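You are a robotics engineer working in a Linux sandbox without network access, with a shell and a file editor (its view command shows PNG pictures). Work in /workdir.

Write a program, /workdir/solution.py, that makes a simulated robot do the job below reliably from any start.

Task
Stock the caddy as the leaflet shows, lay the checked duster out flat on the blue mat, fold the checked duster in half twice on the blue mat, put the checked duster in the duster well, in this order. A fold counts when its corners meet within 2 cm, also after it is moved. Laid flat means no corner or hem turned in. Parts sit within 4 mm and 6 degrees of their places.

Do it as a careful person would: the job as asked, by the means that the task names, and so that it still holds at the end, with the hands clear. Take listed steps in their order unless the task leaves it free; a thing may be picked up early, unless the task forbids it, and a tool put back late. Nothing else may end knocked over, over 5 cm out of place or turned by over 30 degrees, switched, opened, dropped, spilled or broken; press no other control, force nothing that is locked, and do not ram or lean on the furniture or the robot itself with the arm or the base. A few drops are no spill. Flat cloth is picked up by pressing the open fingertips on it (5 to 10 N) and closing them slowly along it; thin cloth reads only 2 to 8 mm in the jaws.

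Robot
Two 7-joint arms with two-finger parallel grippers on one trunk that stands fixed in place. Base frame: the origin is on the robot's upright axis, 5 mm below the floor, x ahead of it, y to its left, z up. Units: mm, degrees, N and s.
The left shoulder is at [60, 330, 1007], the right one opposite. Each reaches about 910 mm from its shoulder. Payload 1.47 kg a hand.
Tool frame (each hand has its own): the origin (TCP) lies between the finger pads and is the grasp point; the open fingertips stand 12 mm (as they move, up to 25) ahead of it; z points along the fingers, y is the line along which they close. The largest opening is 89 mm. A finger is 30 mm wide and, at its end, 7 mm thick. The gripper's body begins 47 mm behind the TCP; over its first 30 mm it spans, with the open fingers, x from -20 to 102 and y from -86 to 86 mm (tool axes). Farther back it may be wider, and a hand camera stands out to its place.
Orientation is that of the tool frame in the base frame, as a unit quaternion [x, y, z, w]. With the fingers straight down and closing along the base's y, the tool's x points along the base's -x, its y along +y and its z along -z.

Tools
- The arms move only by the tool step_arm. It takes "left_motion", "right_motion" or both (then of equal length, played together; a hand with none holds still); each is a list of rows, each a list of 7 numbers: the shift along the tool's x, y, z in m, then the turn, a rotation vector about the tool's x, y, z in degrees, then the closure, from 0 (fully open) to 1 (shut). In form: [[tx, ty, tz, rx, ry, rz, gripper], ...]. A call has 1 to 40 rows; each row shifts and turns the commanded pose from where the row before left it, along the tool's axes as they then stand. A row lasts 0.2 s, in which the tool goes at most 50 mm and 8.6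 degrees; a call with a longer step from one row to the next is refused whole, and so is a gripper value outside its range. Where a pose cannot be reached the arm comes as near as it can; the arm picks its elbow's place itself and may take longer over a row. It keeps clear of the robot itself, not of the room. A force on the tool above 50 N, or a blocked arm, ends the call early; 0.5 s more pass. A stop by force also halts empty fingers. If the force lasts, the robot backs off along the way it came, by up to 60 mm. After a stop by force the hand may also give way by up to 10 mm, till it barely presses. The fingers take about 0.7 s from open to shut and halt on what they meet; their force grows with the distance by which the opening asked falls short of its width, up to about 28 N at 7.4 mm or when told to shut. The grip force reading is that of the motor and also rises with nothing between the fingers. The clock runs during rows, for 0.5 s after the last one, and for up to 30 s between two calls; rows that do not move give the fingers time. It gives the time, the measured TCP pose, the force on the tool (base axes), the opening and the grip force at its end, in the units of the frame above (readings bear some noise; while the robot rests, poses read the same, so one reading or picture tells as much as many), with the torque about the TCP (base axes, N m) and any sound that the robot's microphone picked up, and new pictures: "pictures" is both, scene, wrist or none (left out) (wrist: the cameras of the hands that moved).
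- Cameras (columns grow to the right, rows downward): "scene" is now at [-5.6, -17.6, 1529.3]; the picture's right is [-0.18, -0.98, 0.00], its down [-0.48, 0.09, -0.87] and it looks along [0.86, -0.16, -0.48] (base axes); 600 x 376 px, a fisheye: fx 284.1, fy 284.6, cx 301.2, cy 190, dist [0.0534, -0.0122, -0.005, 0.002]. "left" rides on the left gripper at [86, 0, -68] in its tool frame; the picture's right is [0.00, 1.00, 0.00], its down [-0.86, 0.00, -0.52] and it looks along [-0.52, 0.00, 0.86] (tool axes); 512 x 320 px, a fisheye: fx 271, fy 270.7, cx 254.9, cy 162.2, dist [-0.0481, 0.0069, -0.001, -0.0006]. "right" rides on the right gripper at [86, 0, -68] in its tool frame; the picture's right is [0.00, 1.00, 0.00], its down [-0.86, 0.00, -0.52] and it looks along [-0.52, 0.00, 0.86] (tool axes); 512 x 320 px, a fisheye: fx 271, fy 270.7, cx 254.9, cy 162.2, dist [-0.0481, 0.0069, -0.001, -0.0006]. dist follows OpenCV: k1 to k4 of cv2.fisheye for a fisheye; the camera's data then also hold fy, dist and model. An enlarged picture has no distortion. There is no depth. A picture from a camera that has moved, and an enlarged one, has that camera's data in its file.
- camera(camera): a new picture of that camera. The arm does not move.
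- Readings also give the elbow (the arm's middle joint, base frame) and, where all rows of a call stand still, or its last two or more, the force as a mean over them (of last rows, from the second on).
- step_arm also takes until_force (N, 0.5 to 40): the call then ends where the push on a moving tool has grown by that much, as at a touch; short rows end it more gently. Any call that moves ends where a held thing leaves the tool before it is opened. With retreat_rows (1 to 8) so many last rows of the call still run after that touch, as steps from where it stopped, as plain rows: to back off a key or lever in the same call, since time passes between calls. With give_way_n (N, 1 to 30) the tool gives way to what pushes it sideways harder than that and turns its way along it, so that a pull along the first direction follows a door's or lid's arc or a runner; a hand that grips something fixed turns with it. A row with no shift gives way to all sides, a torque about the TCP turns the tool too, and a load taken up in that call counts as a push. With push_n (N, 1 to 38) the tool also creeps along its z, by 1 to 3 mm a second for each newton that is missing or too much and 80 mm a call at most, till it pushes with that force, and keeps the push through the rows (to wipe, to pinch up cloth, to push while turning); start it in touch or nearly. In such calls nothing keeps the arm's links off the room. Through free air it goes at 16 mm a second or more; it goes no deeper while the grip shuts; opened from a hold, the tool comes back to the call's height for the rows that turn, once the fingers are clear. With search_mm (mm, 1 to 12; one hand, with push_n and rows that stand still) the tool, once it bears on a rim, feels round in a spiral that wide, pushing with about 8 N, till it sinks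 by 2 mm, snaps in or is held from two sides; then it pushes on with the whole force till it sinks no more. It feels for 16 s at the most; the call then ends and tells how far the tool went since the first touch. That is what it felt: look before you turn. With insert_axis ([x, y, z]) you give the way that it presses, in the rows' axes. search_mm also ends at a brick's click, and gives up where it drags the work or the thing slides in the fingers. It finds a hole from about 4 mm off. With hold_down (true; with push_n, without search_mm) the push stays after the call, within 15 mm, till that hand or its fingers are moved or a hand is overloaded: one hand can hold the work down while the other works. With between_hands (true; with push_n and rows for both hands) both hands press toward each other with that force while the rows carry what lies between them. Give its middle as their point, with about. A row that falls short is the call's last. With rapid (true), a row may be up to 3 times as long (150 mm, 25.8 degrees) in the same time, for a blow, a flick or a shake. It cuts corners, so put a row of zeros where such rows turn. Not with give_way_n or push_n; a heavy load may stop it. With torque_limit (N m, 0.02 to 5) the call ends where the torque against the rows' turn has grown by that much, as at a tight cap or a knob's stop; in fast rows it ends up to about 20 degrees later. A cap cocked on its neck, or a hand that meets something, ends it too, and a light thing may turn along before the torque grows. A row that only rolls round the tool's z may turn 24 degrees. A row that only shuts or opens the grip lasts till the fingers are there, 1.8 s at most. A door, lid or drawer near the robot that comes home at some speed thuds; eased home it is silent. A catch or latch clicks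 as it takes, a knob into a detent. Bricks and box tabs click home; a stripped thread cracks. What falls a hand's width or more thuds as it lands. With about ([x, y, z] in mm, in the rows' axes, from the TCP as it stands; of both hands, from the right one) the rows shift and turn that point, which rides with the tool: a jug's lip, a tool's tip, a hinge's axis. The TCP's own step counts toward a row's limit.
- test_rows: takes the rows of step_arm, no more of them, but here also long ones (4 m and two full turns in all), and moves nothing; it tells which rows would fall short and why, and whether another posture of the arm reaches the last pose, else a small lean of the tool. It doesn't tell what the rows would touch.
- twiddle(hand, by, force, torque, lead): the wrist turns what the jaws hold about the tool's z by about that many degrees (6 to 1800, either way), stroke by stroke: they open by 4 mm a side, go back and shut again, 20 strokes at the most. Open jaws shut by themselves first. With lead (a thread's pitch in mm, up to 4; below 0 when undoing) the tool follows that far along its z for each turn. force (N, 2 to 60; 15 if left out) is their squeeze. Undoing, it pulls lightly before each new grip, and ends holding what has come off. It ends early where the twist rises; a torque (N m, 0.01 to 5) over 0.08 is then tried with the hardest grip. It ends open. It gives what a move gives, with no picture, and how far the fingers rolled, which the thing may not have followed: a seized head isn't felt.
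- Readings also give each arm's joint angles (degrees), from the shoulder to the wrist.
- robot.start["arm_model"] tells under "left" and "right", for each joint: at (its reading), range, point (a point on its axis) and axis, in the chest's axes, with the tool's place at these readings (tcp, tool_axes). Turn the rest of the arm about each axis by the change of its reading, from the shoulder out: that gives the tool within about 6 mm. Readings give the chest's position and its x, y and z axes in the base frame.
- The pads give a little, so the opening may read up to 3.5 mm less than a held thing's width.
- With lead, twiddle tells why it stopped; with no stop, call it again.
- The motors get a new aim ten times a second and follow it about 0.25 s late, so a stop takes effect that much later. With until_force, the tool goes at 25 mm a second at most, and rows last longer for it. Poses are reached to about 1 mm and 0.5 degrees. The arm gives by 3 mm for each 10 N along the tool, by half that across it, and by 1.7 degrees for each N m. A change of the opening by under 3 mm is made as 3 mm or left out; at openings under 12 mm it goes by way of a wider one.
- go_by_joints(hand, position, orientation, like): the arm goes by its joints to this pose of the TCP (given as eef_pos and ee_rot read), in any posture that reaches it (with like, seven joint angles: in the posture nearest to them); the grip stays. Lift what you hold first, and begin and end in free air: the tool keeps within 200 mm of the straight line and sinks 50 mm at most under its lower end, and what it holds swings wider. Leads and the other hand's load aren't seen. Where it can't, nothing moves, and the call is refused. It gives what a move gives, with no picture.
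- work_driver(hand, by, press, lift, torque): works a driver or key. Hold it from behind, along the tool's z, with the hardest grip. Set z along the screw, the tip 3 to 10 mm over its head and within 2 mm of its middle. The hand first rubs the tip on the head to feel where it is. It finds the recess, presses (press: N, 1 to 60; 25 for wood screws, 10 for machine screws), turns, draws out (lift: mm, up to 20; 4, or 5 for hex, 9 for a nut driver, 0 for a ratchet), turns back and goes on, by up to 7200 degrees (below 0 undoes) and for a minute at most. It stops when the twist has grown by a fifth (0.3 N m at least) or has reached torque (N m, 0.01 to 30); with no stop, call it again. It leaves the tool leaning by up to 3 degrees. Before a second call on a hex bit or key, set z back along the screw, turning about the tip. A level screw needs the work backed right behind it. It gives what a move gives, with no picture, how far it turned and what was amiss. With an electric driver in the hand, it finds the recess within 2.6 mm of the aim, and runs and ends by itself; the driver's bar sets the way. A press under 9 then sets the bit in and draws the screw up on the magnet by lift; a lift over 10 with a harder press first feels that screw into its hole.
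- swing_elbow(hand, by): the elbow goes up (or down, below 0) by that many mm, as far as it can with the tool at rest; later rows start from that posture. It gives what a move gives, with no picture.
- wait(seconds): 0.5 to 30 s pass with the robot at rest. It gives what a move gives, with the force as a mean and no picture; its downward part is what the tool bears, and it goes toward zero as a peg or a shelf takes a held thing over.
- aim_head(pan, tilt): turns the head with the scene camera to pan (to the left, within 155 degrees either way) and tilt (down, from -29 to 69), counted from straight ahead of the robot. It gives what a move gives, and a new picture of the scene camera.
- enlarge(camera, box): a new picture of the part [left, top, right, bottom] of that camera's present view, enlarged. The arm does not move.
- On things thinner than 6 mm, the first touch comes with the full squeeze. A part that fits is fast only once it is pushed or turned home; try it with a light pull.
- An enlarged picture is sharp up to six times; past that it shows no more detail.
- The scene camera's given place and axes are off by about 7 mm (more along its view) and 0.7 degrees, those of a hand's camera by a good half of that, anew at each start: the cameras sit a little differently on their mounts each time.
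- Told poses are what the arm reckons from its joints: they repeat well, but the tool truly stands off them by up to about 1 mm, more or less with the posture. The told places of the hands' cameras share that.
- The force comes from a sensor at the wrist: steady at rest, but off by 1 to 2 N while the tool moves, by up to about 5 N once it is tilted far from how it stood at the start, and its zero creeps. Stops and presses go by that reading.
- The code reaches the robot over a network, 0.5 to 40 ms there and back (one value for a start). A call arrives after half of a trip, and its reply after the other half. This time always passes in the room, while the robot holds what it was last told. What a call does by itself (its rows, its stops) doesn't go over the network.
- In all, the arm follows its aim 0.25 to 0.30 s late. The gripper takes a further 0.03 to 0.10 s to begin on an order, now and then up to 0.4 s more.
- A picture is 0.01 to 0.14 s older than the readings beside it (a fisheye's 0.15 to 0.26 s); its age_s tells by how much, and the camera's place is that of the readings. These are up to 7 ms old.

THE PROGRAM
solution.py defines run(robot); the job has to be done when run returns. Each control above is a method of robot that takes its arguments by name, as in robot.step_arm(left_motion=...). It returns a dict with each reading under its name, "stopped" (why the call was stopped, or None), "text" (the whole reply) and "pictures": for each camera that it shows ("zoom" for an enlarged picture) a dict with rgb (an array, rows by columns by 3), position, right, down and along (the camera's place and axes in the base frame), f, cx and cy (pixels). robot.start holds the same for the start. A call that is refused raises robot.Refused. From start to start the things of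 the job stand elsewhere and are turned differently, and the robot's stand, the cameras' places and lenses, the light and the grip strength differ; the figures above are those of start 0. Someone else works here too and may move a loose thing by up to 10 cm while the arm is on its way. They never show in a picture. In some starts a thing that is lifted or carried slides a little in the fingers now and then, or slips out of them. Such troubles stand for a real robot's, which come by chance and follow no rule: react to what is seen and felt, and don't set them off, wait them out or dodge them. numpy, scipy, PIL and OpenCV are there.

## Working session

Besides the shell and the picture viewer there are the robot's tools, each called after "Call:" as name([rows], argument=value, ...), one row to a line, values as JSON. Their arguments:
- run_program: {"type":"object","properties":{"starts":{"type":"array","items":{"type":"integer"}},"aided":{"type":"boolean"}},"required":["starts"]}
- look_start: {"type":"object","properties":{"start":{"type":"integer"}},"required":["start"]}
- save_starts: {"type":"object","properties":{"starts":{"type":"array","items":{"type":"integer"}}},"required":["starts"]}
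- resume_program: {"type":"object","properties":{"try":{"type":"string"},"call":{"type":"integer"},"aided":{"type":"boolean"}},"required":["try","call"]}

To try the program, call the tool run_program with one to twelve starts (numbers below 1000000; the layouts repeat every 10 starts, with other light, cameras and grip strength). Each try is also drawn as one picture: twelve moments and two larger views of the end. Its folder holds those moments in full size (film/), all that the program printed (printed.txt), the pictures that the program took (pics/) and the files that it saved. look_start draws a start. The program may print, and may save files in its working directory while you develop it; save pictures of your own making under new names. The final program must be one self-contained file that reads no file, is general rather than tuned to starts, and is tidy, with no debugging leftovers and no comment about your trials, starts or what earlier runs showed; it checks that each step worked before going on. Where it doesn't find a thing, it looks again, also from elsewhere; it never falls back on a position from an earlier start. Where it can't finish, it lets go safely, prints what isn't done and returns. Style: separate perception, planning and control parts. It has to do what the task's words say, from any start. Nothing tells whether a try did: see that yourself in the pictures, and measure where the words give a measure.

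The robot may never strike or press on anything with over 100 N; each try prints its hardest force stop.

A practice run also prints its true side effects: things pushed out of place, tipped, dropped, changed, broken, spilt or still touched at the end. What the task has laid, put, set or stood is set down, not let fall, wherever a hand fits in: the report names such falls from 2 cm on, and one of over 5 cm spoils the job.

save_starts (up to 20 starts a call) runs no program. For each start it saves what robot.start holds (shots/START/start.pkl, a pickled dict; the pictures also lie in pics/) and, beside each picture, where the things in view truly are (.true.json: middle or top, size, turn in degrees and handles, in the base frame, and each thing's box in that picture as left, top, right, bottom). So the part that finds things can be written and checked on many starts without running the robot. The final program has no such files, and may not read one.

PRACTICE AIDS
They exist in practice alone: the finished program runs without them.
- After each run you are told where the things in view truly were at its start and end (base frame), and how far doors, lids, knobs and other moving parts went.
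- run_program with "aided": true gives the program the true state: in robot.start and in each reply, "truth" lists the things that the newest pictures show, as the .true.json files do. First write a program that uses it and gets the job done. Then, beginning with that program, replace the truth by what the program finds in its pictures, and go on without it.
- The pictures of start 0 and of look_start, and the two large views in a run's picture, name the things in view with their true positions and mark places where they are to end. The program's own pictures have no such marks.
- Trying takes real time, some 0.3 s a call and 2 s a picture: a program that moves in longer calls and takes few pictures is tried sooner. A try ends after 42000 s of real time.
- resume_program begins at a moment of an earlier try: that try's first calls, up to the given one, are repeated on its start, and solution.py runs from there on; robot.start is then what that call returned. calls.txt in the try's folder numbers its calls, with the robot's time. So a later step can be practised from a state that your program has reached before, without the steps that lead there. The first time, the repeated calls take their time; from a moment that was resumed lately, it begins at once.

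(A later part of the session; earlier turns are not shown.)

```bash
cd /workdir && cat src/p8_control.py src/p6_plan.py
```

```text
# ======================================================================================
# Control: arms and cameras
# ======================================================================================

ROW_TIME, ROWS_PER_CALL, ROW_TURN = 0.2, 40, 8.0


def closure_for(opening):
    return float(np.clip(1 - opening / MAX_OPENING, 0, 1))


def as_path(poses):
    return poses if isinstance(poses, list) else [poses]


class Arms:
    """Moves the hands through tool poses given in the base frame."""

    def __init__(self, robot):
        self.robot, self.state = robot, dict(robot.start)
        self.closure = {hand: 1.0 if self.state[f"{hand}_grip_force"] > 5 else closure_for(self.opening(hand))
                        for hand in HANDS}
        self.aims = {}

    def pose(self, hand):
        return Pose(self.state[f"{hand}_eef_pos"], Rotation.from_quat(self.state[f"{hand}_ee_rot"]).as_matrix())

    def opening(self, hand):
        return float(self.state[f"{hand}_opening"])

    def force(self, hand):
        return vec(*self.state[f"{hand}_ft_force"])

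    def holds(self, hand):
        return self.closure[hand] == 1 and self.opening(hand) > 0.6

    def shape(self, hand):
        return [box.placed(self.pose(hand)) for box in hand_boxes(self.opening(hand))]

    def coordinates(self, hand):
        """Where the next rows begin: under a load that bends the arm, this is its last aim and not its reading."""
        roll = self.state[f"{hand}_joint angles"][6] * (1 if hand == "left" else -1)
        return tool_coordinates(hand, self.aims.pop(hand, self.pose(hand)), roll)

    def play(self, rows, **options):
        """Runs rows for one hand or both; gives the reason if they were stopped."""
        for first in range(0, max(map(len, rows.values())), ROWS_PER_CALL):
            motions = {f"{hand}_motion": np.array(r[first:first + ROWS_PER_CALL], float).tolist()
                       for hand, r in rows.items()}
            self.state.update(self.robot.step_arm(**motions, **options))
            if self.state["stopped"]:
                if "as much as was asked" not in self.state["stopped"]: log("   STOPPED:", self.state["stopped"][:150], [self.force(h) for h in rows])  # DEV
                return self.state["stopped"]
        return None

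    def rows_along(self, paths, speed):
        """Rows that lead the hands through their waypoints in step with each other."""
        knots = {hand: np.array([self.coordinates(hand), *(tool_coordinates(hand, pose) for pose in path)])
                 for hand, path in paths.items()}
        for knot in knots.values():
            for last, this in zip(knot, knot[1:]):
                this[3] -= 360 * np.trunc((this[3] - last[3]) / 305)
        legs = np.array([np.diff(k, axis=0) for k in knots.values()])
        lengths = np.maximum(norm(legs[..., :3]) / (speed * ROW_TIME),
                             (np.abs(legs[..., 3]) + norm(legs[..., 4:])) / ROW_TURN).max(0)
        times = np.r_[0, np.cumsum(lengths + 1e-6)]
        ticks = np.linspace(0, times[-1], int(np.ceil(times[-1])) + 1)
        rows = {}
        for hand, knot in knots.items():
            poses = [tool_pose(c[:3], c[3], c[4:]) for c in np.array([np.interp(ticks, times, k) for k in knot.T]).T]
            steps = [a.inverse() * b for a, b in zip(poses, poses[1:])]
            rows[hand] = [[*s.p / 1000, *Rotation.from_matrix(s.R).as_rotvec(degrees=True), self.closure[hand]]
                          for s in steps]
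        return rows

    def still(self, hand, count):
        return [[0] * 6 + [self.closure[hand]]] * count

    def move(self, paths, speed=230, settle=2, loaded=False):
        """Moves through free air; each hand is given a pose or a list of them, and leans where it must."""
        paths = {hand: [within_reach(hand, pose) for pose in as_path(path)] for hand, path in paths.items()}
        rows = self.rows_along(paths, speed)
        stopped = self.play({hand: r + self.still(hand, settle) for hand, r in rows.items()})
        if stopped:
            raise Trouble(f"a move was {stopped}")
        for hand, path in paths.items():
            miss, twist = norm(self.pose(hand).p - path[-1].p), angle_between(self.pose(hand).R, path[-1].R)
            if miss > 3 + 9 * loaded or twist > 1.5 + loaded: log("   off", hand, tool_coordinates(hand, path[-1]), miss, twist, spare_reach(hand, path[-1]), self.state[f"{hand}_joint angles"], [l for l in self.state["text"].split("\n") if not l.startswith(("left_", "right_", "time", "chest", "head")) and "allow a turn" not in l][:2])  # DEV
            if miss > 25 or twist > 8:
                raise Trouble(f"the {hand} hand fell short of its aim")
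            if loaded:
                self.aims[hand] = path[-1]

    def travel(self, paths, settle=2):
        """Moves hands that are not tied to each other, in an order that keeps the arms apart."""
        paths = {hand: as_path(path) for hand, path in paths.items()}
        for group in moving_order({hand: self.pose(hand) for hand in HANDS}, paths):
            self.move({hand: paths[hand] for hand in group}, settle=settle)

    def park(self, poses):
        """Moves to these poses, high over the table, and there restores a posture that has drifted."""
        for attempt in range(2):
            try:
                self.travel(poses)
            except Trouble:
                if attempt:
                    raise
            for hand, pose in poses.items():
                joints = self.state[f"{hand}_joint angles"]
                if joints[1] < 0 or abs(joints[2]) > 30 or joints[5] < 0:
                    self.swing(hand, pose, PARKED_JOINTS)
            if all(norm(self.pose(hand).p - pose.p) < 25 for hand, pose in poses.items()):
                return

    def swing(self, hand, pose, like):
        """Goes to a pose by way of the joints, into the posture that is nearest to like; tells whether it got there."""
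        before = self.state[f"{hand}_joint angles"]  # DEV
        self.aims.pop(hand, None)
        with contextlib.suppress(self.robot.Refused):
            self.state.update(self.robot.go_by_joints(hand=hand, position=pose.p.tolist(), like=like,
                                                      orientation=Rotation.from_matrix(pose.R).as_quat().tolist()))
        log("   restore", hand, np.round(before), np.round(self.state[f"{hand}_joint angles"]), self.state["stopped"])  # DEV
        return norm(self.pose(hand).p - pose.p) < 25

    def touch(self, hand, path, force, speed=25):
        """Moves slowly to a pose, or through a list of them, until the hand meets this force; tells whether it did."""
        return bool(self.play(self.rows_along({hand: as_path(path)}, speed), until_force=force))

    def grip(self, openings, rows=1):
        """Sets the openings of the hands, spread over so many rows."""
        ramps = {hand: np.linspace(self.closure[hand], closure_for(width), rows + 1)[1:]
                 for hand, width in openings.items()}
        self.closure.update({hand: ramp[-1] for hand, ramp in ramps.items()})
        return self.play({hand: [[0] * 6 + [c] for c in ramp] for hand, ramp in ramps.items()})

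    def firm_up(self, hands, least_force):
        """Shuts the fingers anew where they have halted on something that has since given way."""
        for _ in range(3):
            slack = [hand for hand in hands if self.holds(hand) and self.state[f"{hand}_grip_force"] < least_force]
            if slack:
                self.play({hand: [[0] * 6 + [closure_for(self.opening(hand) + 3.5)], *self.still(hand, 2)]
                           for hand in slack})
                log("firmed", [(self.opening(h), self.state[f"{h}_grip_force"]) for h in slack])  # DEV

    def move_and_grip(self, paths, opening, speed):
        """Follows short paths while the fingers go evenly to this opening."""
        rows = {hand: np.array(r) for hand, r in self.rows_along(paths, speed).items()}
        for hand, r in rows.items():
            r[:, 6] = np.linspace(self.closure[hand], closure_for(opening), len(r) + 1)[1:]
            self.closure[hand] = closure_for(opening)
        return self.play({hand: [*r, *self.still(hand, 3)] for hand, r in rows.items()})

    def lift(self, hands, height, speed):
        """Raises the hands from where they are, whatever they hold."""
        if hands:
            paths = {hand: [within_reach(hand, self.pose(hand).shifted(height * UP))] for hand in hands}
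            self.play(self.rows_along(paths, speed))

    def play_pressing(self, rows, force):
        """Runs rows while the hands keep pressing down with this force."""
        return self.play(rows, push_n=force, insert_axis=unit(-sum(self.pose(hand).R[2] for hand in rows)).tolist())

    def press(self, hands, force, rows=9):
        """Lets the hands sink the last few mm until they press with this force."""
        self.play_pressing({hand: self.still(hand, rows) for hand in hands}, force)

    def wipe(self, paths, force):
        """Follows level paths with the fingertips pressed down."""
        rows = {hand: self.still(hand, 3) + r + self.still(hand, 2) for hand, r in self.rows_along(paths, 45).items()}
        if self.play_pressing(rows, force):
            raise Trouble("a sliding hand was stopped")

    def press_and_grip(self, shifts, force, opening):
        """Presses the fingertips down and brings them slowly to this opening, while each hand moves by its shift."""
        count, rows = 1 + int(max(abs(self.opening(hand) - opening) for hand in shifts) / 3.5), {}
        for hand, shift in shifts.items():
            step = self.pose(hand).R.T @ shift / count / 1000
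            ramp = np.linspace(self.closure[hand], closure_for(opening), count + 1)[1:]
            rows[hand] = self.still(hand, 4) + [[*step, 0, 0, 0, closure] for closure in ramp]
            self.closure[hand] = ramp[-1]
            rows[hand] += self.still(hand, 2)
        return self.play_pressing(rows, force)


class Cameras:
    """Takes enlarged pictures and keeps what is known of each camera's mounting error and colour cast."""

    def __init__(self, robot, arms):
        self.robot, self.arms = robot, arms
        self.mounts = {name: np.zeros(6) for name in ("scene", *HANDS)}
        self.whites, self.lenses, self.places = {}, {}, {}
        for hand in HANDS:
            picture = robot.start["pictures"].get(hand) or robot.camera(camera=hand)["pictures"][hand]
            self.lenses[hand], self.places[hand] = picture, arms.pose(hand).inverse() * told_pose(picture)

    def aim_head(self, pan, tilt):
        self.lenses["scene"] = self.robot.aim_head(pan=pan, tilt=tilt)["pictures"]["scene"]
        self.places["scene"] = told_pose(self.lenses["scene"])

    def look(self, name, target, radius):
        """An enlarged view of what lies within radius of target."""
        lens = self.lenses[name]
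        local = (self.arms.pose(name) * self.places[name] if name in HANDS else self.places[name]).local(target)
        size = vec(*lens["rgb"].shape[1::-1])
        half = np.clip(lens["f"] * np.arctan2(radius, norm(local)), size[0] / 12, size[1] / 2)
        middle = np.clip(fisheye_pixel(lens, local), half, size - half)
        box = [int(round(v)) for v in (*(middle - half), *(middle + half))]
        picture = self.robot.enlarge(camera=name, box=box)["pictures"]["zoom"]
        view = View(picture, self.mounts[name], screens=[box for hand in HANDS for box in self.arms.shape(hand)])
        view.balance(self.whites.setdefault(name, white_point(view)))
        keep_view(name, picture, view, self)  # DEV
        return view


# ======================================================================================
# Planning: what the arms can reach
# ======================================================================================

SHOULDERS = {"left": vec(60, 330, 1007), "right": vec(60, -330, 1007)}
FINGERS_DOWN = np.diag([1.0, -1.0, -1.0])


def leaning(lean):
    """The turn that leans downward fingers toward the level vector lean, by its length."""
    return turn([lean[1], -lean[0], 0])


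def tool_pose(p, yaw=0.0, lean=(0, 0)):
    """A tool pose whose camera side points along yaw."""
    return Pose(p, leaning(lean) @ turn_z(yaw) @ FINGERS_DOWN)


def azimuth(hand, point):
    return heading(point - SHOULDERS[hand])


def tool_coordinates(hand, pose, roll=0.0):
    """Position, yaw and lean of a tool pose, with the yaw that needs the wrist's roll nearest to roll."""
    along = pose.R[:, 2]
    lean = np.degrees(np.arccos(np.clip(-along[2], -1, 1))) * unit(along[:2])
    middle = azimuth(hand, pose.p) + roll
    return np.r_[pose.p, middle + wrap(heading(leaning(-lean) @ pose.R[:, 0]) - middle), lean]


def wrist_roll(hand, pose):
    return tool_coordinates(hand, pose)[3] - azimuth(hand, pose.p)


def wrist_place(hand, pose):
    along = pose.R[:, 2]
    flange = pose.p - 247 * along
    inward = SHOULDERS[hand] - flange
    return flange + 76 * unit(inward - (inward @ along) * along)


def spare_reach(hand, pose):
    """How much farther the arm could stretch at this tool pose; negative if it is out of reach."""
    return 640 - float(norm(wrist_place(hand, pose) - SHOULDERS[hand]))


def wrist_bend(hand, pose):
    """The angle from the tool up to the forearm; where it passes zero, the wrist flips over."""
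    arm = wrist_place(hand, pose) - SHOULDERS[hand]
    span = norm(arm)
    forearm = np.arcsin(arm[2] / span) - np.arccos(min((351 ** 2 + span ** 2 - 298 ** 2) / (2 * 351 * span), 1))
    return float(np.degrees(forearm - np.arctan2(pose.R[2, 2], pose.R[:2, 2] @ unit(arm[:2])))) - 13


def reachable(hand, pose):
    return spare_reach(hand, pose) >= 0 and wrist_bend(hand, pose) >= 8 and abs(wrist_roll(hand, pose)) <= 145


def within_reach(hand, pose):
    """The pose, leaned away from the shoulder by as little as brings it within reach, if any lean does."""
    for lean in range(0, 80, 2):
        leaned = Pose(pose.p, leaning(lean * toward(azimuth(hand, pose.p))) @ pose.R)
        if spare_reach(hand, leaned) >= 0:
            return leaned
    return pose


PARKED = {"left": tool_pose([540, 600, 1100]), "right": tool_pose([540, -590, 1100])}
PARKED_JOINTS = [-30, 15, 0, 80, 0, 85, -30]
CLEAR_OF_MAT = {"left": tool_pose([600, 400, 1080]), "right": PARKED["right"]}


class Relief:
    """The heights of the things on the table, as a map with a margin round each of them."""
    CORNER, CELL, SHAPE = vec(200, -800), 2.0, (520, 900)

    def __init__(self, mat, boxes, margin=4):
        self.mat, self.level = mat, mat.p[2]
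        self.heights = np.full(self.SHAPE, self.level, np.float32)
        for corners in sorted((box.corners() for box in boxes), key=lambda c: c[:, 2].max()):
            cells = 16 * (corners[:, :2] - self.CORNER)[:, ::-1] / self.CELL
            cv2.fillConvexPoly(self.heights, cv2.convexHull(cells.astype(np.int32)), corners[:, 2].max(), shift=4)
        across = 2 * int(margin / self.CELL) + 1
        self.heights = cv2.dilate(self.heights, cv2.getStructuringElement(cv2.MORPH_ELLIPSE, (across, across)))

    def bears(self, points):
        """Which points lie between the table's front edge and the leaflet, or the end of the arms' reach beside it."""
        x, y, _ = np.moveaxis(self.mat.local(points), -1, 0)
        return (x > TABLE_EDGE - 25) & (x < np.where(np.abs(y - 25) < 285, 140, 300))

    def clearance(self, points):
        cells = np.clip(np.rint((points[..., :2] - self.CORNER) / self.CELL), 0, np.subtract(self.SHAPE, 1)).astype(int)
        return (points[..., 2] - self.heights[cells[..., 0], cells[..., 1]]).min(-1)

    def unevenness(self, point, reach):
        """How much the heights differ within reach of a point."""
        offsets = [(x, y, 0) for x, y in itertools.product(np.linspace(-reach, reach, 9), repeat=2)]
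        return np.ptp(self.clearance((point + offsets)[:, None]))

    def under_hand(self, pose, opening):
        """How far the hand could sink from this pose before it touches something."""
        return self.clearance(pose(hand_points(round(opening))))


@dataclass
class Option:
    """A pose that a hand could take, and how much speaks against it."""
    hand: str
    pose: Pose
    cost: float

    def balls(self):
        """The hand and the arm as balls (x, y, z, radius)."""
        wrist, shoulder = wrist_place(self.hand, self.pose), SHOULDERS[self.hand]
        elbow = (wrist + shoulder) / 2 + UP * np.sqrt(max(325 ** 2 - norm(wrist - shoulder) ** 2 / 4, 0))
        return np.vstack([np.column_stack([self.pose(HAND_BALLS[:, :3]), HAND_BALLS[:, 3]]),
                          np.insert(np.linspace([wrist, shoulder], elbow, 6).reshape(-1, 3), 3, ARM_RADIUS, axis=1)])


def arm_gap(a, b, rise=0):
    """The least distance between two arms, with the first raised by rise."""
    return float((norm(a.balls[:, None, :3] + rise * UP - b.balls[:, :3]) - a.balls[:, None, 3] - b.balls[:, 3]).min())


def choose(options, rises=(0,)):
    """The cheapest choice of one option for each hand in which the arms keep clear of each other."""
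    for choice in sorted(itertools.product(*options), key=lambda c: sum(option.cost for option in c)):
        if len(choice) == 1 or all(arm_gap(*choice, rise) > 20 for rise in rises):
            return {option.hand: option for option in choice}
    raise Trouble("the hands cannot get there")


def moving_order(starts, paths):
    """Whether the hands best follow their paths together or one after the other, as groups of hands."""
    def room(order):
        stands, gaps = {hand: [Option(hand, starts[hand], 0)] for hand in HANDS}, []
        for group in order:
            for hand in group:
                knots = [tool_coordinates(hand, within_reach(hand, pose)) for pose in (starts[hand], *paths[hand])]
                stands[hand] = [Option(hand, tool_pose(c[:3], c[3], c[4:]), 0)
                                for a, b in zip(knots, knots[1:]) for c in np.linspace(a, b, 9)[1:]]
            gaps += [arm_gap(*(s[min(k, len(s) - 1)] for s in stands.values())) for k in range(len(stands[group[0]]))]
            stands = {hand: s[-1:] for hand, s in stands.items()}
        return np.minimum(np.array(gaps) - 70, 0).min()

    return max([[list(paths)], *([[hand] for hand in order] for order in itertools.permutations(paths))], key=room)
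```

```bash
cd /workdir && cat src/p5_cloth.py src/p90_site.py src/p96_run.py; cat exp/g5.py; cat mk.sh build.sh res.sh; cat exp/f5.py
```

```text
# ======================================================================================
# Perception: the duster
# ======================================================================================

@dataclass
class Tip:
    """A pointed place of the duster's outline, and the direction into the cloth.

    bluntness is how much is missing of a square point, and lopsidedness how far the cloth behind it lies to its
    left. trueness is how well the checks there suit a corner.
    """
    p: np.ndarray
    inward: np.ndarray
    bluntness: float = 0.0
    lopsidedness: float = 0.0
    trueness: float = 1.0

    @property
    def apex(self):
        """Where the very corner is to be expected, which a curled tip does not show."""
        aside, outward = 0.7 * self.lopsidedness, np.clip(self.bluntness / 5, 0, 2.5)
        return self.p + aside * np.cross(UP, self.inward) - outward * self.inward


class Silhouette:
    """The duster as a view shows it on a level plane, drawn with one pixel per mm.

    It is looked for within half (x, y) of the frame's origin, where nothing else has so much warmth of colour.
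    What has less than least_light of its brightness is the floor. Of several patches the largest counts, or else
    the one that is nearest to near.
    """

    def __init__(self, view, frame, half, least_warmth=0.25, least_light=0.0, near=None):
        self.view, self.frame, self.half = view, frame, np.asarray(half, float)
        self.rgb = view.plan(view.rgb, frame.shifted(2 * UP), self.half, 1.0)
        red, green, blue = cv2.split(cv2.GaussianBlur(self.rgb, (0, 0), 0.9))
        warmth = (red - blue - 3) / (red + blue + 1)
        warm = (warmth > least_warmth) & (red > 0.8 * green)
        warm &= red >= least_light * np.percentile(red[warm], 95) if warm.any() else False
        warm = cv2.morphologyEx(warm.astype(np.uint8), cv2.MORPH_OPEN, np.ones((3, 3), np.uint8))
        warm = cv2.morphologyEx(warm, cv2.MORPH_CLOSE, cv2.getStructuringElement(cv2.MORPH_ELLIPSE, (9, 9)))
        contours = cv2.findContours(warm, cv2.RETR_EXTERNAL, cv2.CHAIN_APPROX_NONE)[0]
        contour = max((c for c in contours if cv2.contourArea(c) > 80), key=lambda c: self.merit(c, near),
                      default=np.zeros((1, 1, 2), np.int32))
        self.share = cv2.contourArea(contour) / DUSTER_SIZE ** 2
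        self.mask = cv2.drawContours(np.zeros_like(warm), [contour], -1, 1, -1)
        self.warmth = float(np.median(warmth[self.mask > 0]))
        self.outline = self.points_at(even_loop(contour[:, 0].astype(float)))
        self.middle = self.outline.mean(0)
        self.weave = weave_directions(green / (red + 1), self.mask)
        self.checks = red_lines(green / (red + 1), self.mask)

    def merit(self, contour, near):
        if near is None:
            return cv2.contourArea(contour)
        return cv2.pointPolygonTest(contour, self.pixels_at(near).tolist(), True)

    def points_at(self, pixels):
        return self.frame(np.insert(pixels[..., ::-1] - self.half, 2, 0, axis=-1))

    def pixels_at(self, points):
        return (self.frame.local(points)[..., :2] + self.half)[..., ::-1]

    def tip_at(self, index):
        ahead, behind = (self.outline[(index + s * np.arange(20, 45)) % len(self.outline)].mean(0) for s in (1, -1))
        point = self.outline[index]
        return Tip(point, unit(np.cross(UP, unit(ahead - point) - unit(behind - point))),
                   trueness=self.corner_likeness(point, heading(ahead - point), heading(behind - point)))

    def corner_likeness(self, point, first, second):
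        """How well the red lines match those of a corner whose hems leave point with about these headings."""
        grid = np.array(list(itertools.product(np.arange(5, 76, 2.5), repeat=2)))
        weights = np.exp(-norm(grid / 78) ** 2)
        weights /= weights.sum()

        def standardised(values):
            values = values - (values @ weights)[..., None]
            return values / np.sqrt(values ** 2 @ weights + 1e-4)[..., None]

        ideal = standardised(np.exp(-(wrap(grid - CHECK_MARGIN, CHECK_PITCH) / 5.6) ** 2).max(1))
        grids = grid + np.array(list(itertools.product(range(-8, 9, 4), repeat=2)))[:, None]
        hems = [[toward(first + a), toward(second + b)] for a, b in itertools.product((-10, 0, 10), repeat=2)]
        seen = sample(self.checks, self.pixels_at(point + grids @ np.array(hems)[:, None]))
        return float((standardised(seen) * ideal @ weights).max())

    def tips(self, arm=22):
        """The places where the outline turns outward by more than 30 degrees."""
        ahead, behind = (unit(np.roll(self.outline, -k, 0) - self.outline) for k in (arm, -arm))
        bend = np.degrees(np.arctan2(np.cross(-behind, ahead)[:, 2], np.sum(-behind * ahead, -1)))
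        peaks = np.flatnonzero((bend > 30) & (bend == ndimage.maximum_filter1d(bend, 2 * arm, mode="wrap")))
        return [self.tip_at(index) for index in peaks]

    def extreme(self, way):
        return self.tip_at((self.outline @ way).argmax())

    def inner_points(self):
        """Points well within the outline, the innermost first."""
        depths = cv2.distanceTransform(self.mask, cv2.DIST_L2, 3)[::12, ::12]
        return self.points_at(12.0 * np.argwhere(depths > 12)[np.argsort(-depths[depths > 12]), ::-1])

    def refind(self, tip, reach):
        """The tip as this view shows it: the outline's outermost point near there, or None."""
        offset = self.outline - tip.p
        outward = -offset @ tip.inward - 0.3 * np.abs(offset @ np.cross(UP, tip.inward))
        best = np.where(norm(offset) < reach + 5, outward, -np.inf).argmax()
        if norm(offset[best]) >= reach:
            return None
        depths, asides = np.arange(5, 50, 2.0), np.arange(-90, 91)
        across = self.outline[best] + depths[:, None, None] * tip.inward + np.outer(asides, np.cross(UP, tip.inward))
        cloth = sample(self.mask.astype(np.float32), self.pixels_at(across))
        widths = cloth.sum(1) + 1e-6
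        return Tip(self.outline[best], tip.inward, float(np.median((widths / 2 - depths)[depths >= 25])),
                   float(np.mean((cloth @ asides / widths)[depths < 20])))

    def corners(self):
        """The corners of the four-sided figure that fits the outline: near right, far right, far left, near left."""
        points = self.frame.local(self.outline)[:, :2].astype(np.float32)
        quad = cv2.boxPoints(cv2.minAreaRect(points))
        quad = quad[::-1] if cv2.contourArea(quad, oriented=True) < 0 else quad
        for _ in range(3):
            lines = [fit_side(points, a, b) for a, b in zip(quad, np.roll(quad, -1, 0))]
            crossings = np.cross(np.roll(lines, 1, 0), lines)
            if np.abs(crossings[:, 2]).min() > 0.5:
                quad = crossings[:, :2] / crossings[:, 2:]
        quad = self.frame(np.insert(np.roll(quad, -quad.sum(1).argmin(), 0), 2, 0, axis=1))
        inward = unit(unit(np.roll(quad, 1, 0) - quad) + unit(np.roll(quad, -1, 0) - quad))
        return list(map(Tip, quad, inward))

    def quad(self):
        return np.array([corner.p for corner in self.corners])

    def sides(self):
        """The lengths of the right, far, left and near side."""
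        return norm(np.roll(self.quad(), -1, 0) - self.quad())

    def skew(self):
        """How far the near and the far side are turned against the frame."""
        return heading([-1, -1, 1, 1] @ self.quad()) - 90 - self.frame.yaw

    def gaps(self, points):
        """How far points lie from the outline."""
        return norm(np.asarray(points)[:, None] - self.outline[::2]).min(1)

    def raggedness(self):
        """The greatest distance from the sides of the four-sided figure to the outline."""
        quad = self.quad()
        return float(self.gaps(np.linspace(quad, np.roll(quad, -1, 0), 30)[3:-3].reshape(-1, 3)).max())

    def lies_open(self, raggedness):
        """A hem that is turned in shortens two sides, or leaves a bay in the outline."""
        return self.share > 0.95 and self.sides().min() > DUSTER_SIZE - 12 and self.raggedness() < raggedness

    def has_layers(self, layers):
        """Whether the outline is that of the duster, neatly laid in so many layers."""
        return 0.9 < self.share * layers < 1.24 and self.raggedness() < 28

    def hem_likeness(self, a, b):
        """How well the stretch between two tips passes for a whole hem: from corner to corner along the checks."""
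        length, line = norm(b.p - a.p), np.linspace(a.p, b.p, 60)
        inward = unit(np.cross(UP, b.p - a.p))
        inward *= np.sign(inward @ (self.middle - a.p))
        weave = sample(self.weave, self.pixels_at(line[:, None] + np.arange(8, 50, 2)[:, None] * inward)).reshape(-1, 2)
        aligned = weave.sum(0) @ toward(4 * (heading(b.p - a.p) - self.frame.yaw))[:2] / (norm(weave).sum() + 1e-9)
        depths = (self.outline - a.p) @ inward
        jutting = np.ptp(self.outline[depths < 60] @ unit(b.p - a.p)) - length - depths.min()
        return (2 * (a.trueness + b.trueness) + 1.2 * aligned - jutting / 70
                + min(length, DUSTER_SIZE) / 150 - max(length - DUSTER_SIZE - 15, 0) / 16)


def even_loop(pixels):
    """A closed contour, smoothed and spaced by one pixel; it runs anticlockwise as seen from above."""
    smooth = ndimage.gaussian_filter1d(pixels, 1.5, axis=0, mode="wrap")
    if cv2.contourArea(smooth.astype(np.float32), oriented=True) > 0:
        smooth = smooth[::-1]
    closed = np.vstack([smooth, smooth[:1]])
    along = np.r_[0, np.cumsum(norm(np.diff(closed, axis=0)))]
    return np.stack([np.interp(np.arange(max(along[-1], 1)), along, values) for values in closed.T], -1)


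def fit_side(points, a, b):
    """The line (in homogeneous form) through the points along the middle of the stretch from a to b."""
    way = unit(b - a)
    along, across = (points - a) @ way / max(norm(b - a), 1), (points - a) @ [-way[1], way[0]]
    near = points[(np.abs(along - 0.5) < 0.36) & (np.abs(across) < 45)]
    dx, dy, x, y = cv2.fitLine(near, cv2.DIST_HUBER, 0, 0.01, 0.01).ravel() if len(near) > 10 else (*way, *a)
    return vec(-dy, dx, x * dy - y * dx)


def weave_directions(greenness, mask):
    """For each pixel a vector at four times the heading of the red lines there, as long as they are strong."""
    along_x, along_y = (ndimage.gaussian_filter(greenness, 1.5, order=order) for order in ((1, 0), (0, 1)))
    slope = along_x + 1j * along_y
    fourfold = slope ** 4 / (np.abs(slope) ** 2 + 1e-12) * cv2.erode(mask, np.ones((11, 11), np.uint8))
    return np.dstack([fourfold.real, fourfold.imag]).astype(np.float32)


def red_lines(greenness, mask):
    """For each pixel of the cloth how red it is, from 0 on the yellow ground to 1 on the lines."""
    inside = cv2.erode(mask, np.ones((5, 5), np.uint8)) > 0
    red, yellow = np.percentile(greenness[inside] if inside.any() else greenness, [4, 60])
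    redness = np.clip((yellow - greenness) / (yellow - red + 1e-6), 0, 1) * inside
    return cv2.GaussianBlur(redness.astype(np.float32), (0, 0), 2.5)


def cloth_pattern(view, frame, half):
    """The duster's shape and checks round the origin of frame, whatever the light."""
    rgb = view.plan(view.rgb, frame.shifted(2 * UP), (half, half), 1.0)
    red, green, blue = cv2.split(cv2.GaussianBlur(rgb, (0, 0), 1.2))
    return np.dstack([np.clip((red - blue) / (red + blue + 1), 0, 0.4), 2 * np.clip(1 - green / (red + 1), 0, 0.4)])


def follow_corner(corner, before, after, shift, reach=30):
    """Where a corner has got to between two views, having moved by about shift."""
    frame = Pose(corner.p + 14 * corner.inward)
    likeness = cv2.matchTemplate(cloth_pattern(after, frame.shifted(shift), 26 + reach),
                                 cloth_pattern(before, frame, 26), cv2.TM_CCOEFF_NORMED)
    log("follow", likeness.max())  # DEV
    if likeness.max() < 0.85:
        raise Trouble("a corner of the duster was lost from sight")
    return corner.apex + shift + [*np.subtract(np.unravel_index(likeness.argmax(), likeness.shape), reach), 0]


def leaflet_foot(view, mat):
    """How far back (x in its frame) the mat is free of the leaflet."""
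    white = view.plan(view.likeness("white"), mat, MAT_SIZE / 2 - [0, 6], 1.0) > 0.5
    covered = ndimage.binary_opening(white, np.ones((5, 15))).any(1)
    return min([x for x in np.flatnonzero(covered) - MAT_SIZE[0] / 2 if x > 120], default=MAT_SIZE[0] / 2)


# ======================================================================================
# The job: finding the workplace
# ======================================================================================

WORK_AHEAD = vec(700, 150, 755)


class Site:
    """The robot with its workplace: where the caddy and the mat are, and how the cameras sit."""

    def __init__(self, robot):
        self.arms = Arms(robot)
        self.cameras = Cameras(robot, self.arms)
        self.caddy = self.mat = None
        self.parts = {}

    def obstacles(self, without=None):
        """The boxes of the caddy, its board and the parts as last seen."""
        return ([box.placed(self.caddy) for box in CADDY + BOARD]
                + [part.box(pose) for part, pose in self.parts.items() if part is not without])

    def relief(self, more=(), without=None, margin=4):
        return Relief(self.mat, [*self.obstacles(without), *more], margin)

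    def follow_caddy(self, view):
        """Takes note if the caddy has been shifted."""
        hidden_by = [part.box(pose) for part, pose in self.parts.items()]
        frame, support = fit_model(view, self.caddy, CADDY_RIMS, (5, 3, 2), (10, 10, 0.01, 2), hidden_by)
        log("caddy", frame.p - self.caddy.p, frame.yaw - self.caddy.yaw, support)  # DEV
        if support < 0.5:
            guess = match_model(view, CADDY_MODEL, self.caddy, (290, 400), (0,), range(-30, 31, 2))
            frame, support = fit_model(view, guess, CADDY_RIMS, (8, 5, 3, 2), (30, 30, 0.01, 5), hidden_by)
        if support > 0.5 and norm(frame(CADDY[0].corners()) - self.caddy(CADDY[0].corners())).max() > 1.5:
            self.caddy = frame

    def survey(self):
        self.arms.park(PARKED)
        for pan, tilt in ((8, 48), (25, 44), (-12, 44)):
            self.cameras.aim_head(pan, tilt)
            view = self.cameras.look("scene", turn_z(pan - 8) @ WORK_AHEAD, 650)
            around, yaws = Pose(WORK_AHEAD), range(-20, 21, 2)
            self.caddy = match_model(view, CADDY_MODEL, around, (400, 800), (0,), yaws)
            self.mat = match_model(view, MAT_MODEL, around.shifted(TABLE_LEVEL * UP), (400, 900), (0,), yaws)
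            if self.calibrate_hands() and self.calibrate_head():
                return
        raise Trouble("the caddy and the mat were not found")

    def calibrate_hands(self):
        """The left camera looks at the caddy and the right one at the mat, each from four sides."""
        frames = {"left": self.caddy * Pose([0, 130, 0]), "right": self.mat * Pose([0, 0, 65])}
        views = {hand: [] for hand in HANDS}
        for at, yaw, lean in (((-70, -30, 200), -80, (10, -12)), ((-180, 0, 210), 0, (58, 0)),
                              ((-70, 30, 200), 80, (10, 12)), ((-60, 0, 200), 0, (25, 0))):
            self.arms.move({hand: within_reach(hand, frames[hand] * tool_pose(at, yaw, lean)) for hand in HANDS},
                           settle=3)
            for hand in HANDS:
                views[hand].append(self.cameras.look(hand, frames[hand].p, 300))
        supports = self.fit_hands(views)
        log("hands", supports, self.cameras.mounts, off_truth(self.caddy, "duster well"), off_truth(self.mat, "blue mat"))  # DEV
        self.arms.park(PARKED)
        return min(supports) > 0.55

    def fit_hands(self, views):
        mounts = self.cameras.mounts
        mounts["left"], self.caddy, first = calibrate(views["left"], CADDY_MODEL, self.caddy, 24)
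        level = Pose([*self.mat.p[:2], self.caddy.p[2] + TABLE_LEVEL], self.mat.R)
        mounts["right"], self.mat, second = calibrate(views["right"], MAT_MODEL, level, 0)
        return first, second

    def calibrate_head(self):
        """Finds the head camera's mounting error from the caddy and the mat, whose places are known by now."""
        views = [self.cameras.look("scene", self.caddy([0, 70, 0]), 270), self.cameras.look("scene", self.mat.p, 320)]
        self.cameras.mounts["scene"], support = fit_mount(views, (CADDY_MODEL, MAT_MODEL), (self.caddy, self.mat))
        log("head", support, self.cameras.mounts["scene"])  # DEV
        return support > 0.55


# ======================================================================================
# The job: all of it
# ======================================================================================

STEPS = ("stocking the caddy", "laying the duster out flat", "folding it twice", "putting it in the well")
DUSTER_TRIES = 4


class Job:
    """Takes the steps in their order, and keeps the list of those that are not done."""

    def __init__(self, robot):
        self.site, self.to_do, self.handler = Site(robot), STEPS, None
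        DEV["site"] = self.site  # DEV

    def work(self):
        self.site.survey()
        self.stock_caddy()
        log("STOCKED")  # DEV
        self.tidy_duster()
        # The parts are looked over once more, as the duster has passed close by them.
        self.to_do = STEPS[:1]
        self.stock_caddy()

    def stock_caddy(self):
        stocker = self.handler = Stocker(self.site)
        stocker.stock()
        if stocker.missing():
            raise Trouble("not in place: " + ", ".join(part.name for part in stocker.missing()))

    def tidy_duster(self):
        """Whatever goes wrong with the duster, it is laid out anew."""
        duster = self.handler = Stower(self.site)
        for attempt in range(DUSTER_TRIES):
            try:
                self.to_do = STEPS[1:]
                sheet, corners = duster.spread(-45 if attempt else 180)
                self.to_do = STEPS[2:]
                square = duster.fold_twice(sheet, corners)
                self.to_do = STEPS[3:]
                return duster.stow(square)
            except Trouble:
                log("TROUBLE!", traceback.format_exc().splitlines()[-1])  # DEV
                if attempt == DUSTER_TRIES - 1:
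                    raise
                duster.let_go()

    def clear_hands(self, after_mishap):
        if after_mishap and self.handler:
            self.handler.let_go()
        self.site.arms.closure.update(dict.fromkeys(HANDS, 0.0))
        self.site.arms.park(PARKED)


def run(robot):
    job, mishap = Job(robot), False
    try:
        job.work()
    except Exception as trouble:
        log(traceback.format_exc())  # DEV
        mishap = True
        print(f"Not done: {', '.join(job.to_do)} ({trouble}).")
    with contextlib.suppress(Trouble, robot.Refused):
        job.clear_hands(mishap)
def main(robot):
    site = resume_site(robot); A = site.arms; A.closure.update(left=1.0); M = site.mat; h = 'left'
    def shot(t):
        DEV["tag"] = t; p = A.pose(h)([0, 0, 25]); site.cameras.look(h, p, 65); log(t, A.opening(h), A.force(h), cloth_truth(site.mat))
    A.touch(h, A.pose(h).shifted(-25 * UP), 3, speed=12)
    out = unit(at_height(A.pose(h).R[:, 1], 0)); out *= np.sign(out @ M.R[:, 0])
    A.press_and_grip({h: 35 * out + 1.5 * UP}, 5, 70); shot("open")
    P = A.pose(h)
    A.move({h: [P.shifted(4 * UP), P.shifted(14 * UP - 15 * out)]}, speed=60, settle=0); shot("14")
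    A.lift([h], 40, 200); shot("54")
    A.lift([h], 110, 200); shot("164")
run = guarded(main)
#!/bin/bash
# mk.sh LIB 'python line(s)': resume build
cd /workdir; cat > exp/g4.py <<F
def main(robot):
    site = resume_site(robot); site.parts = {p: p.seat(site.caddy) for p in PARTS}; D = Stower(site); A = D.arms; M = D.mat
    $2
run = guarded(main)
F
./build.sh tmp/site.py $1 exp/g4.py >/dev/null
#!/bin/bash
# build.sh exp/NAME.py -> dev build with that run(); build.sh final -> stripped build
cd /workdir
if [ "$1" = final ]; then cat src/p[0-9]*.py | grep -v '# DEV' > solution.py
else cat src/p[0-9]*.py src/dev.py "$@" > solution.py; fi
python3 -m py_compile solution.py && wc -l solution.py
#!/bin/bash
for d in /workdir/runs/$1*; do echo -n "${d##*start}: "; grep -E "RESULT|TROUBLE|STOPPED|FLAT|STILL|STOCKED|DONE|Error|CHECK" $d/log.txt | sed -E 's/<run_path>.Trouble: //; s/^c([0-9]+) t[0-9]+ (FLAT|STOCKED|DONE)/\2@\1/; s/^c[0-9]+ t[0-9]+ RESULT ([A-Z0-9]+) ([0-9]+).*/\1=\2/; s/ t[0-9]+ +/ /; s/TURNED/T/; s/READY/R/; s/PROBED/P/; s/TROUBLE/!/; s/STOPPED: stopped in row [0-9]+/STOP/' | cut -c1-56 | tr '\n' ' '; echo; done
_run = run
def main(robot):
    DEV["shots"] = ("shut",); _run(robot); log("DONE")
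run = guarded(main)
```

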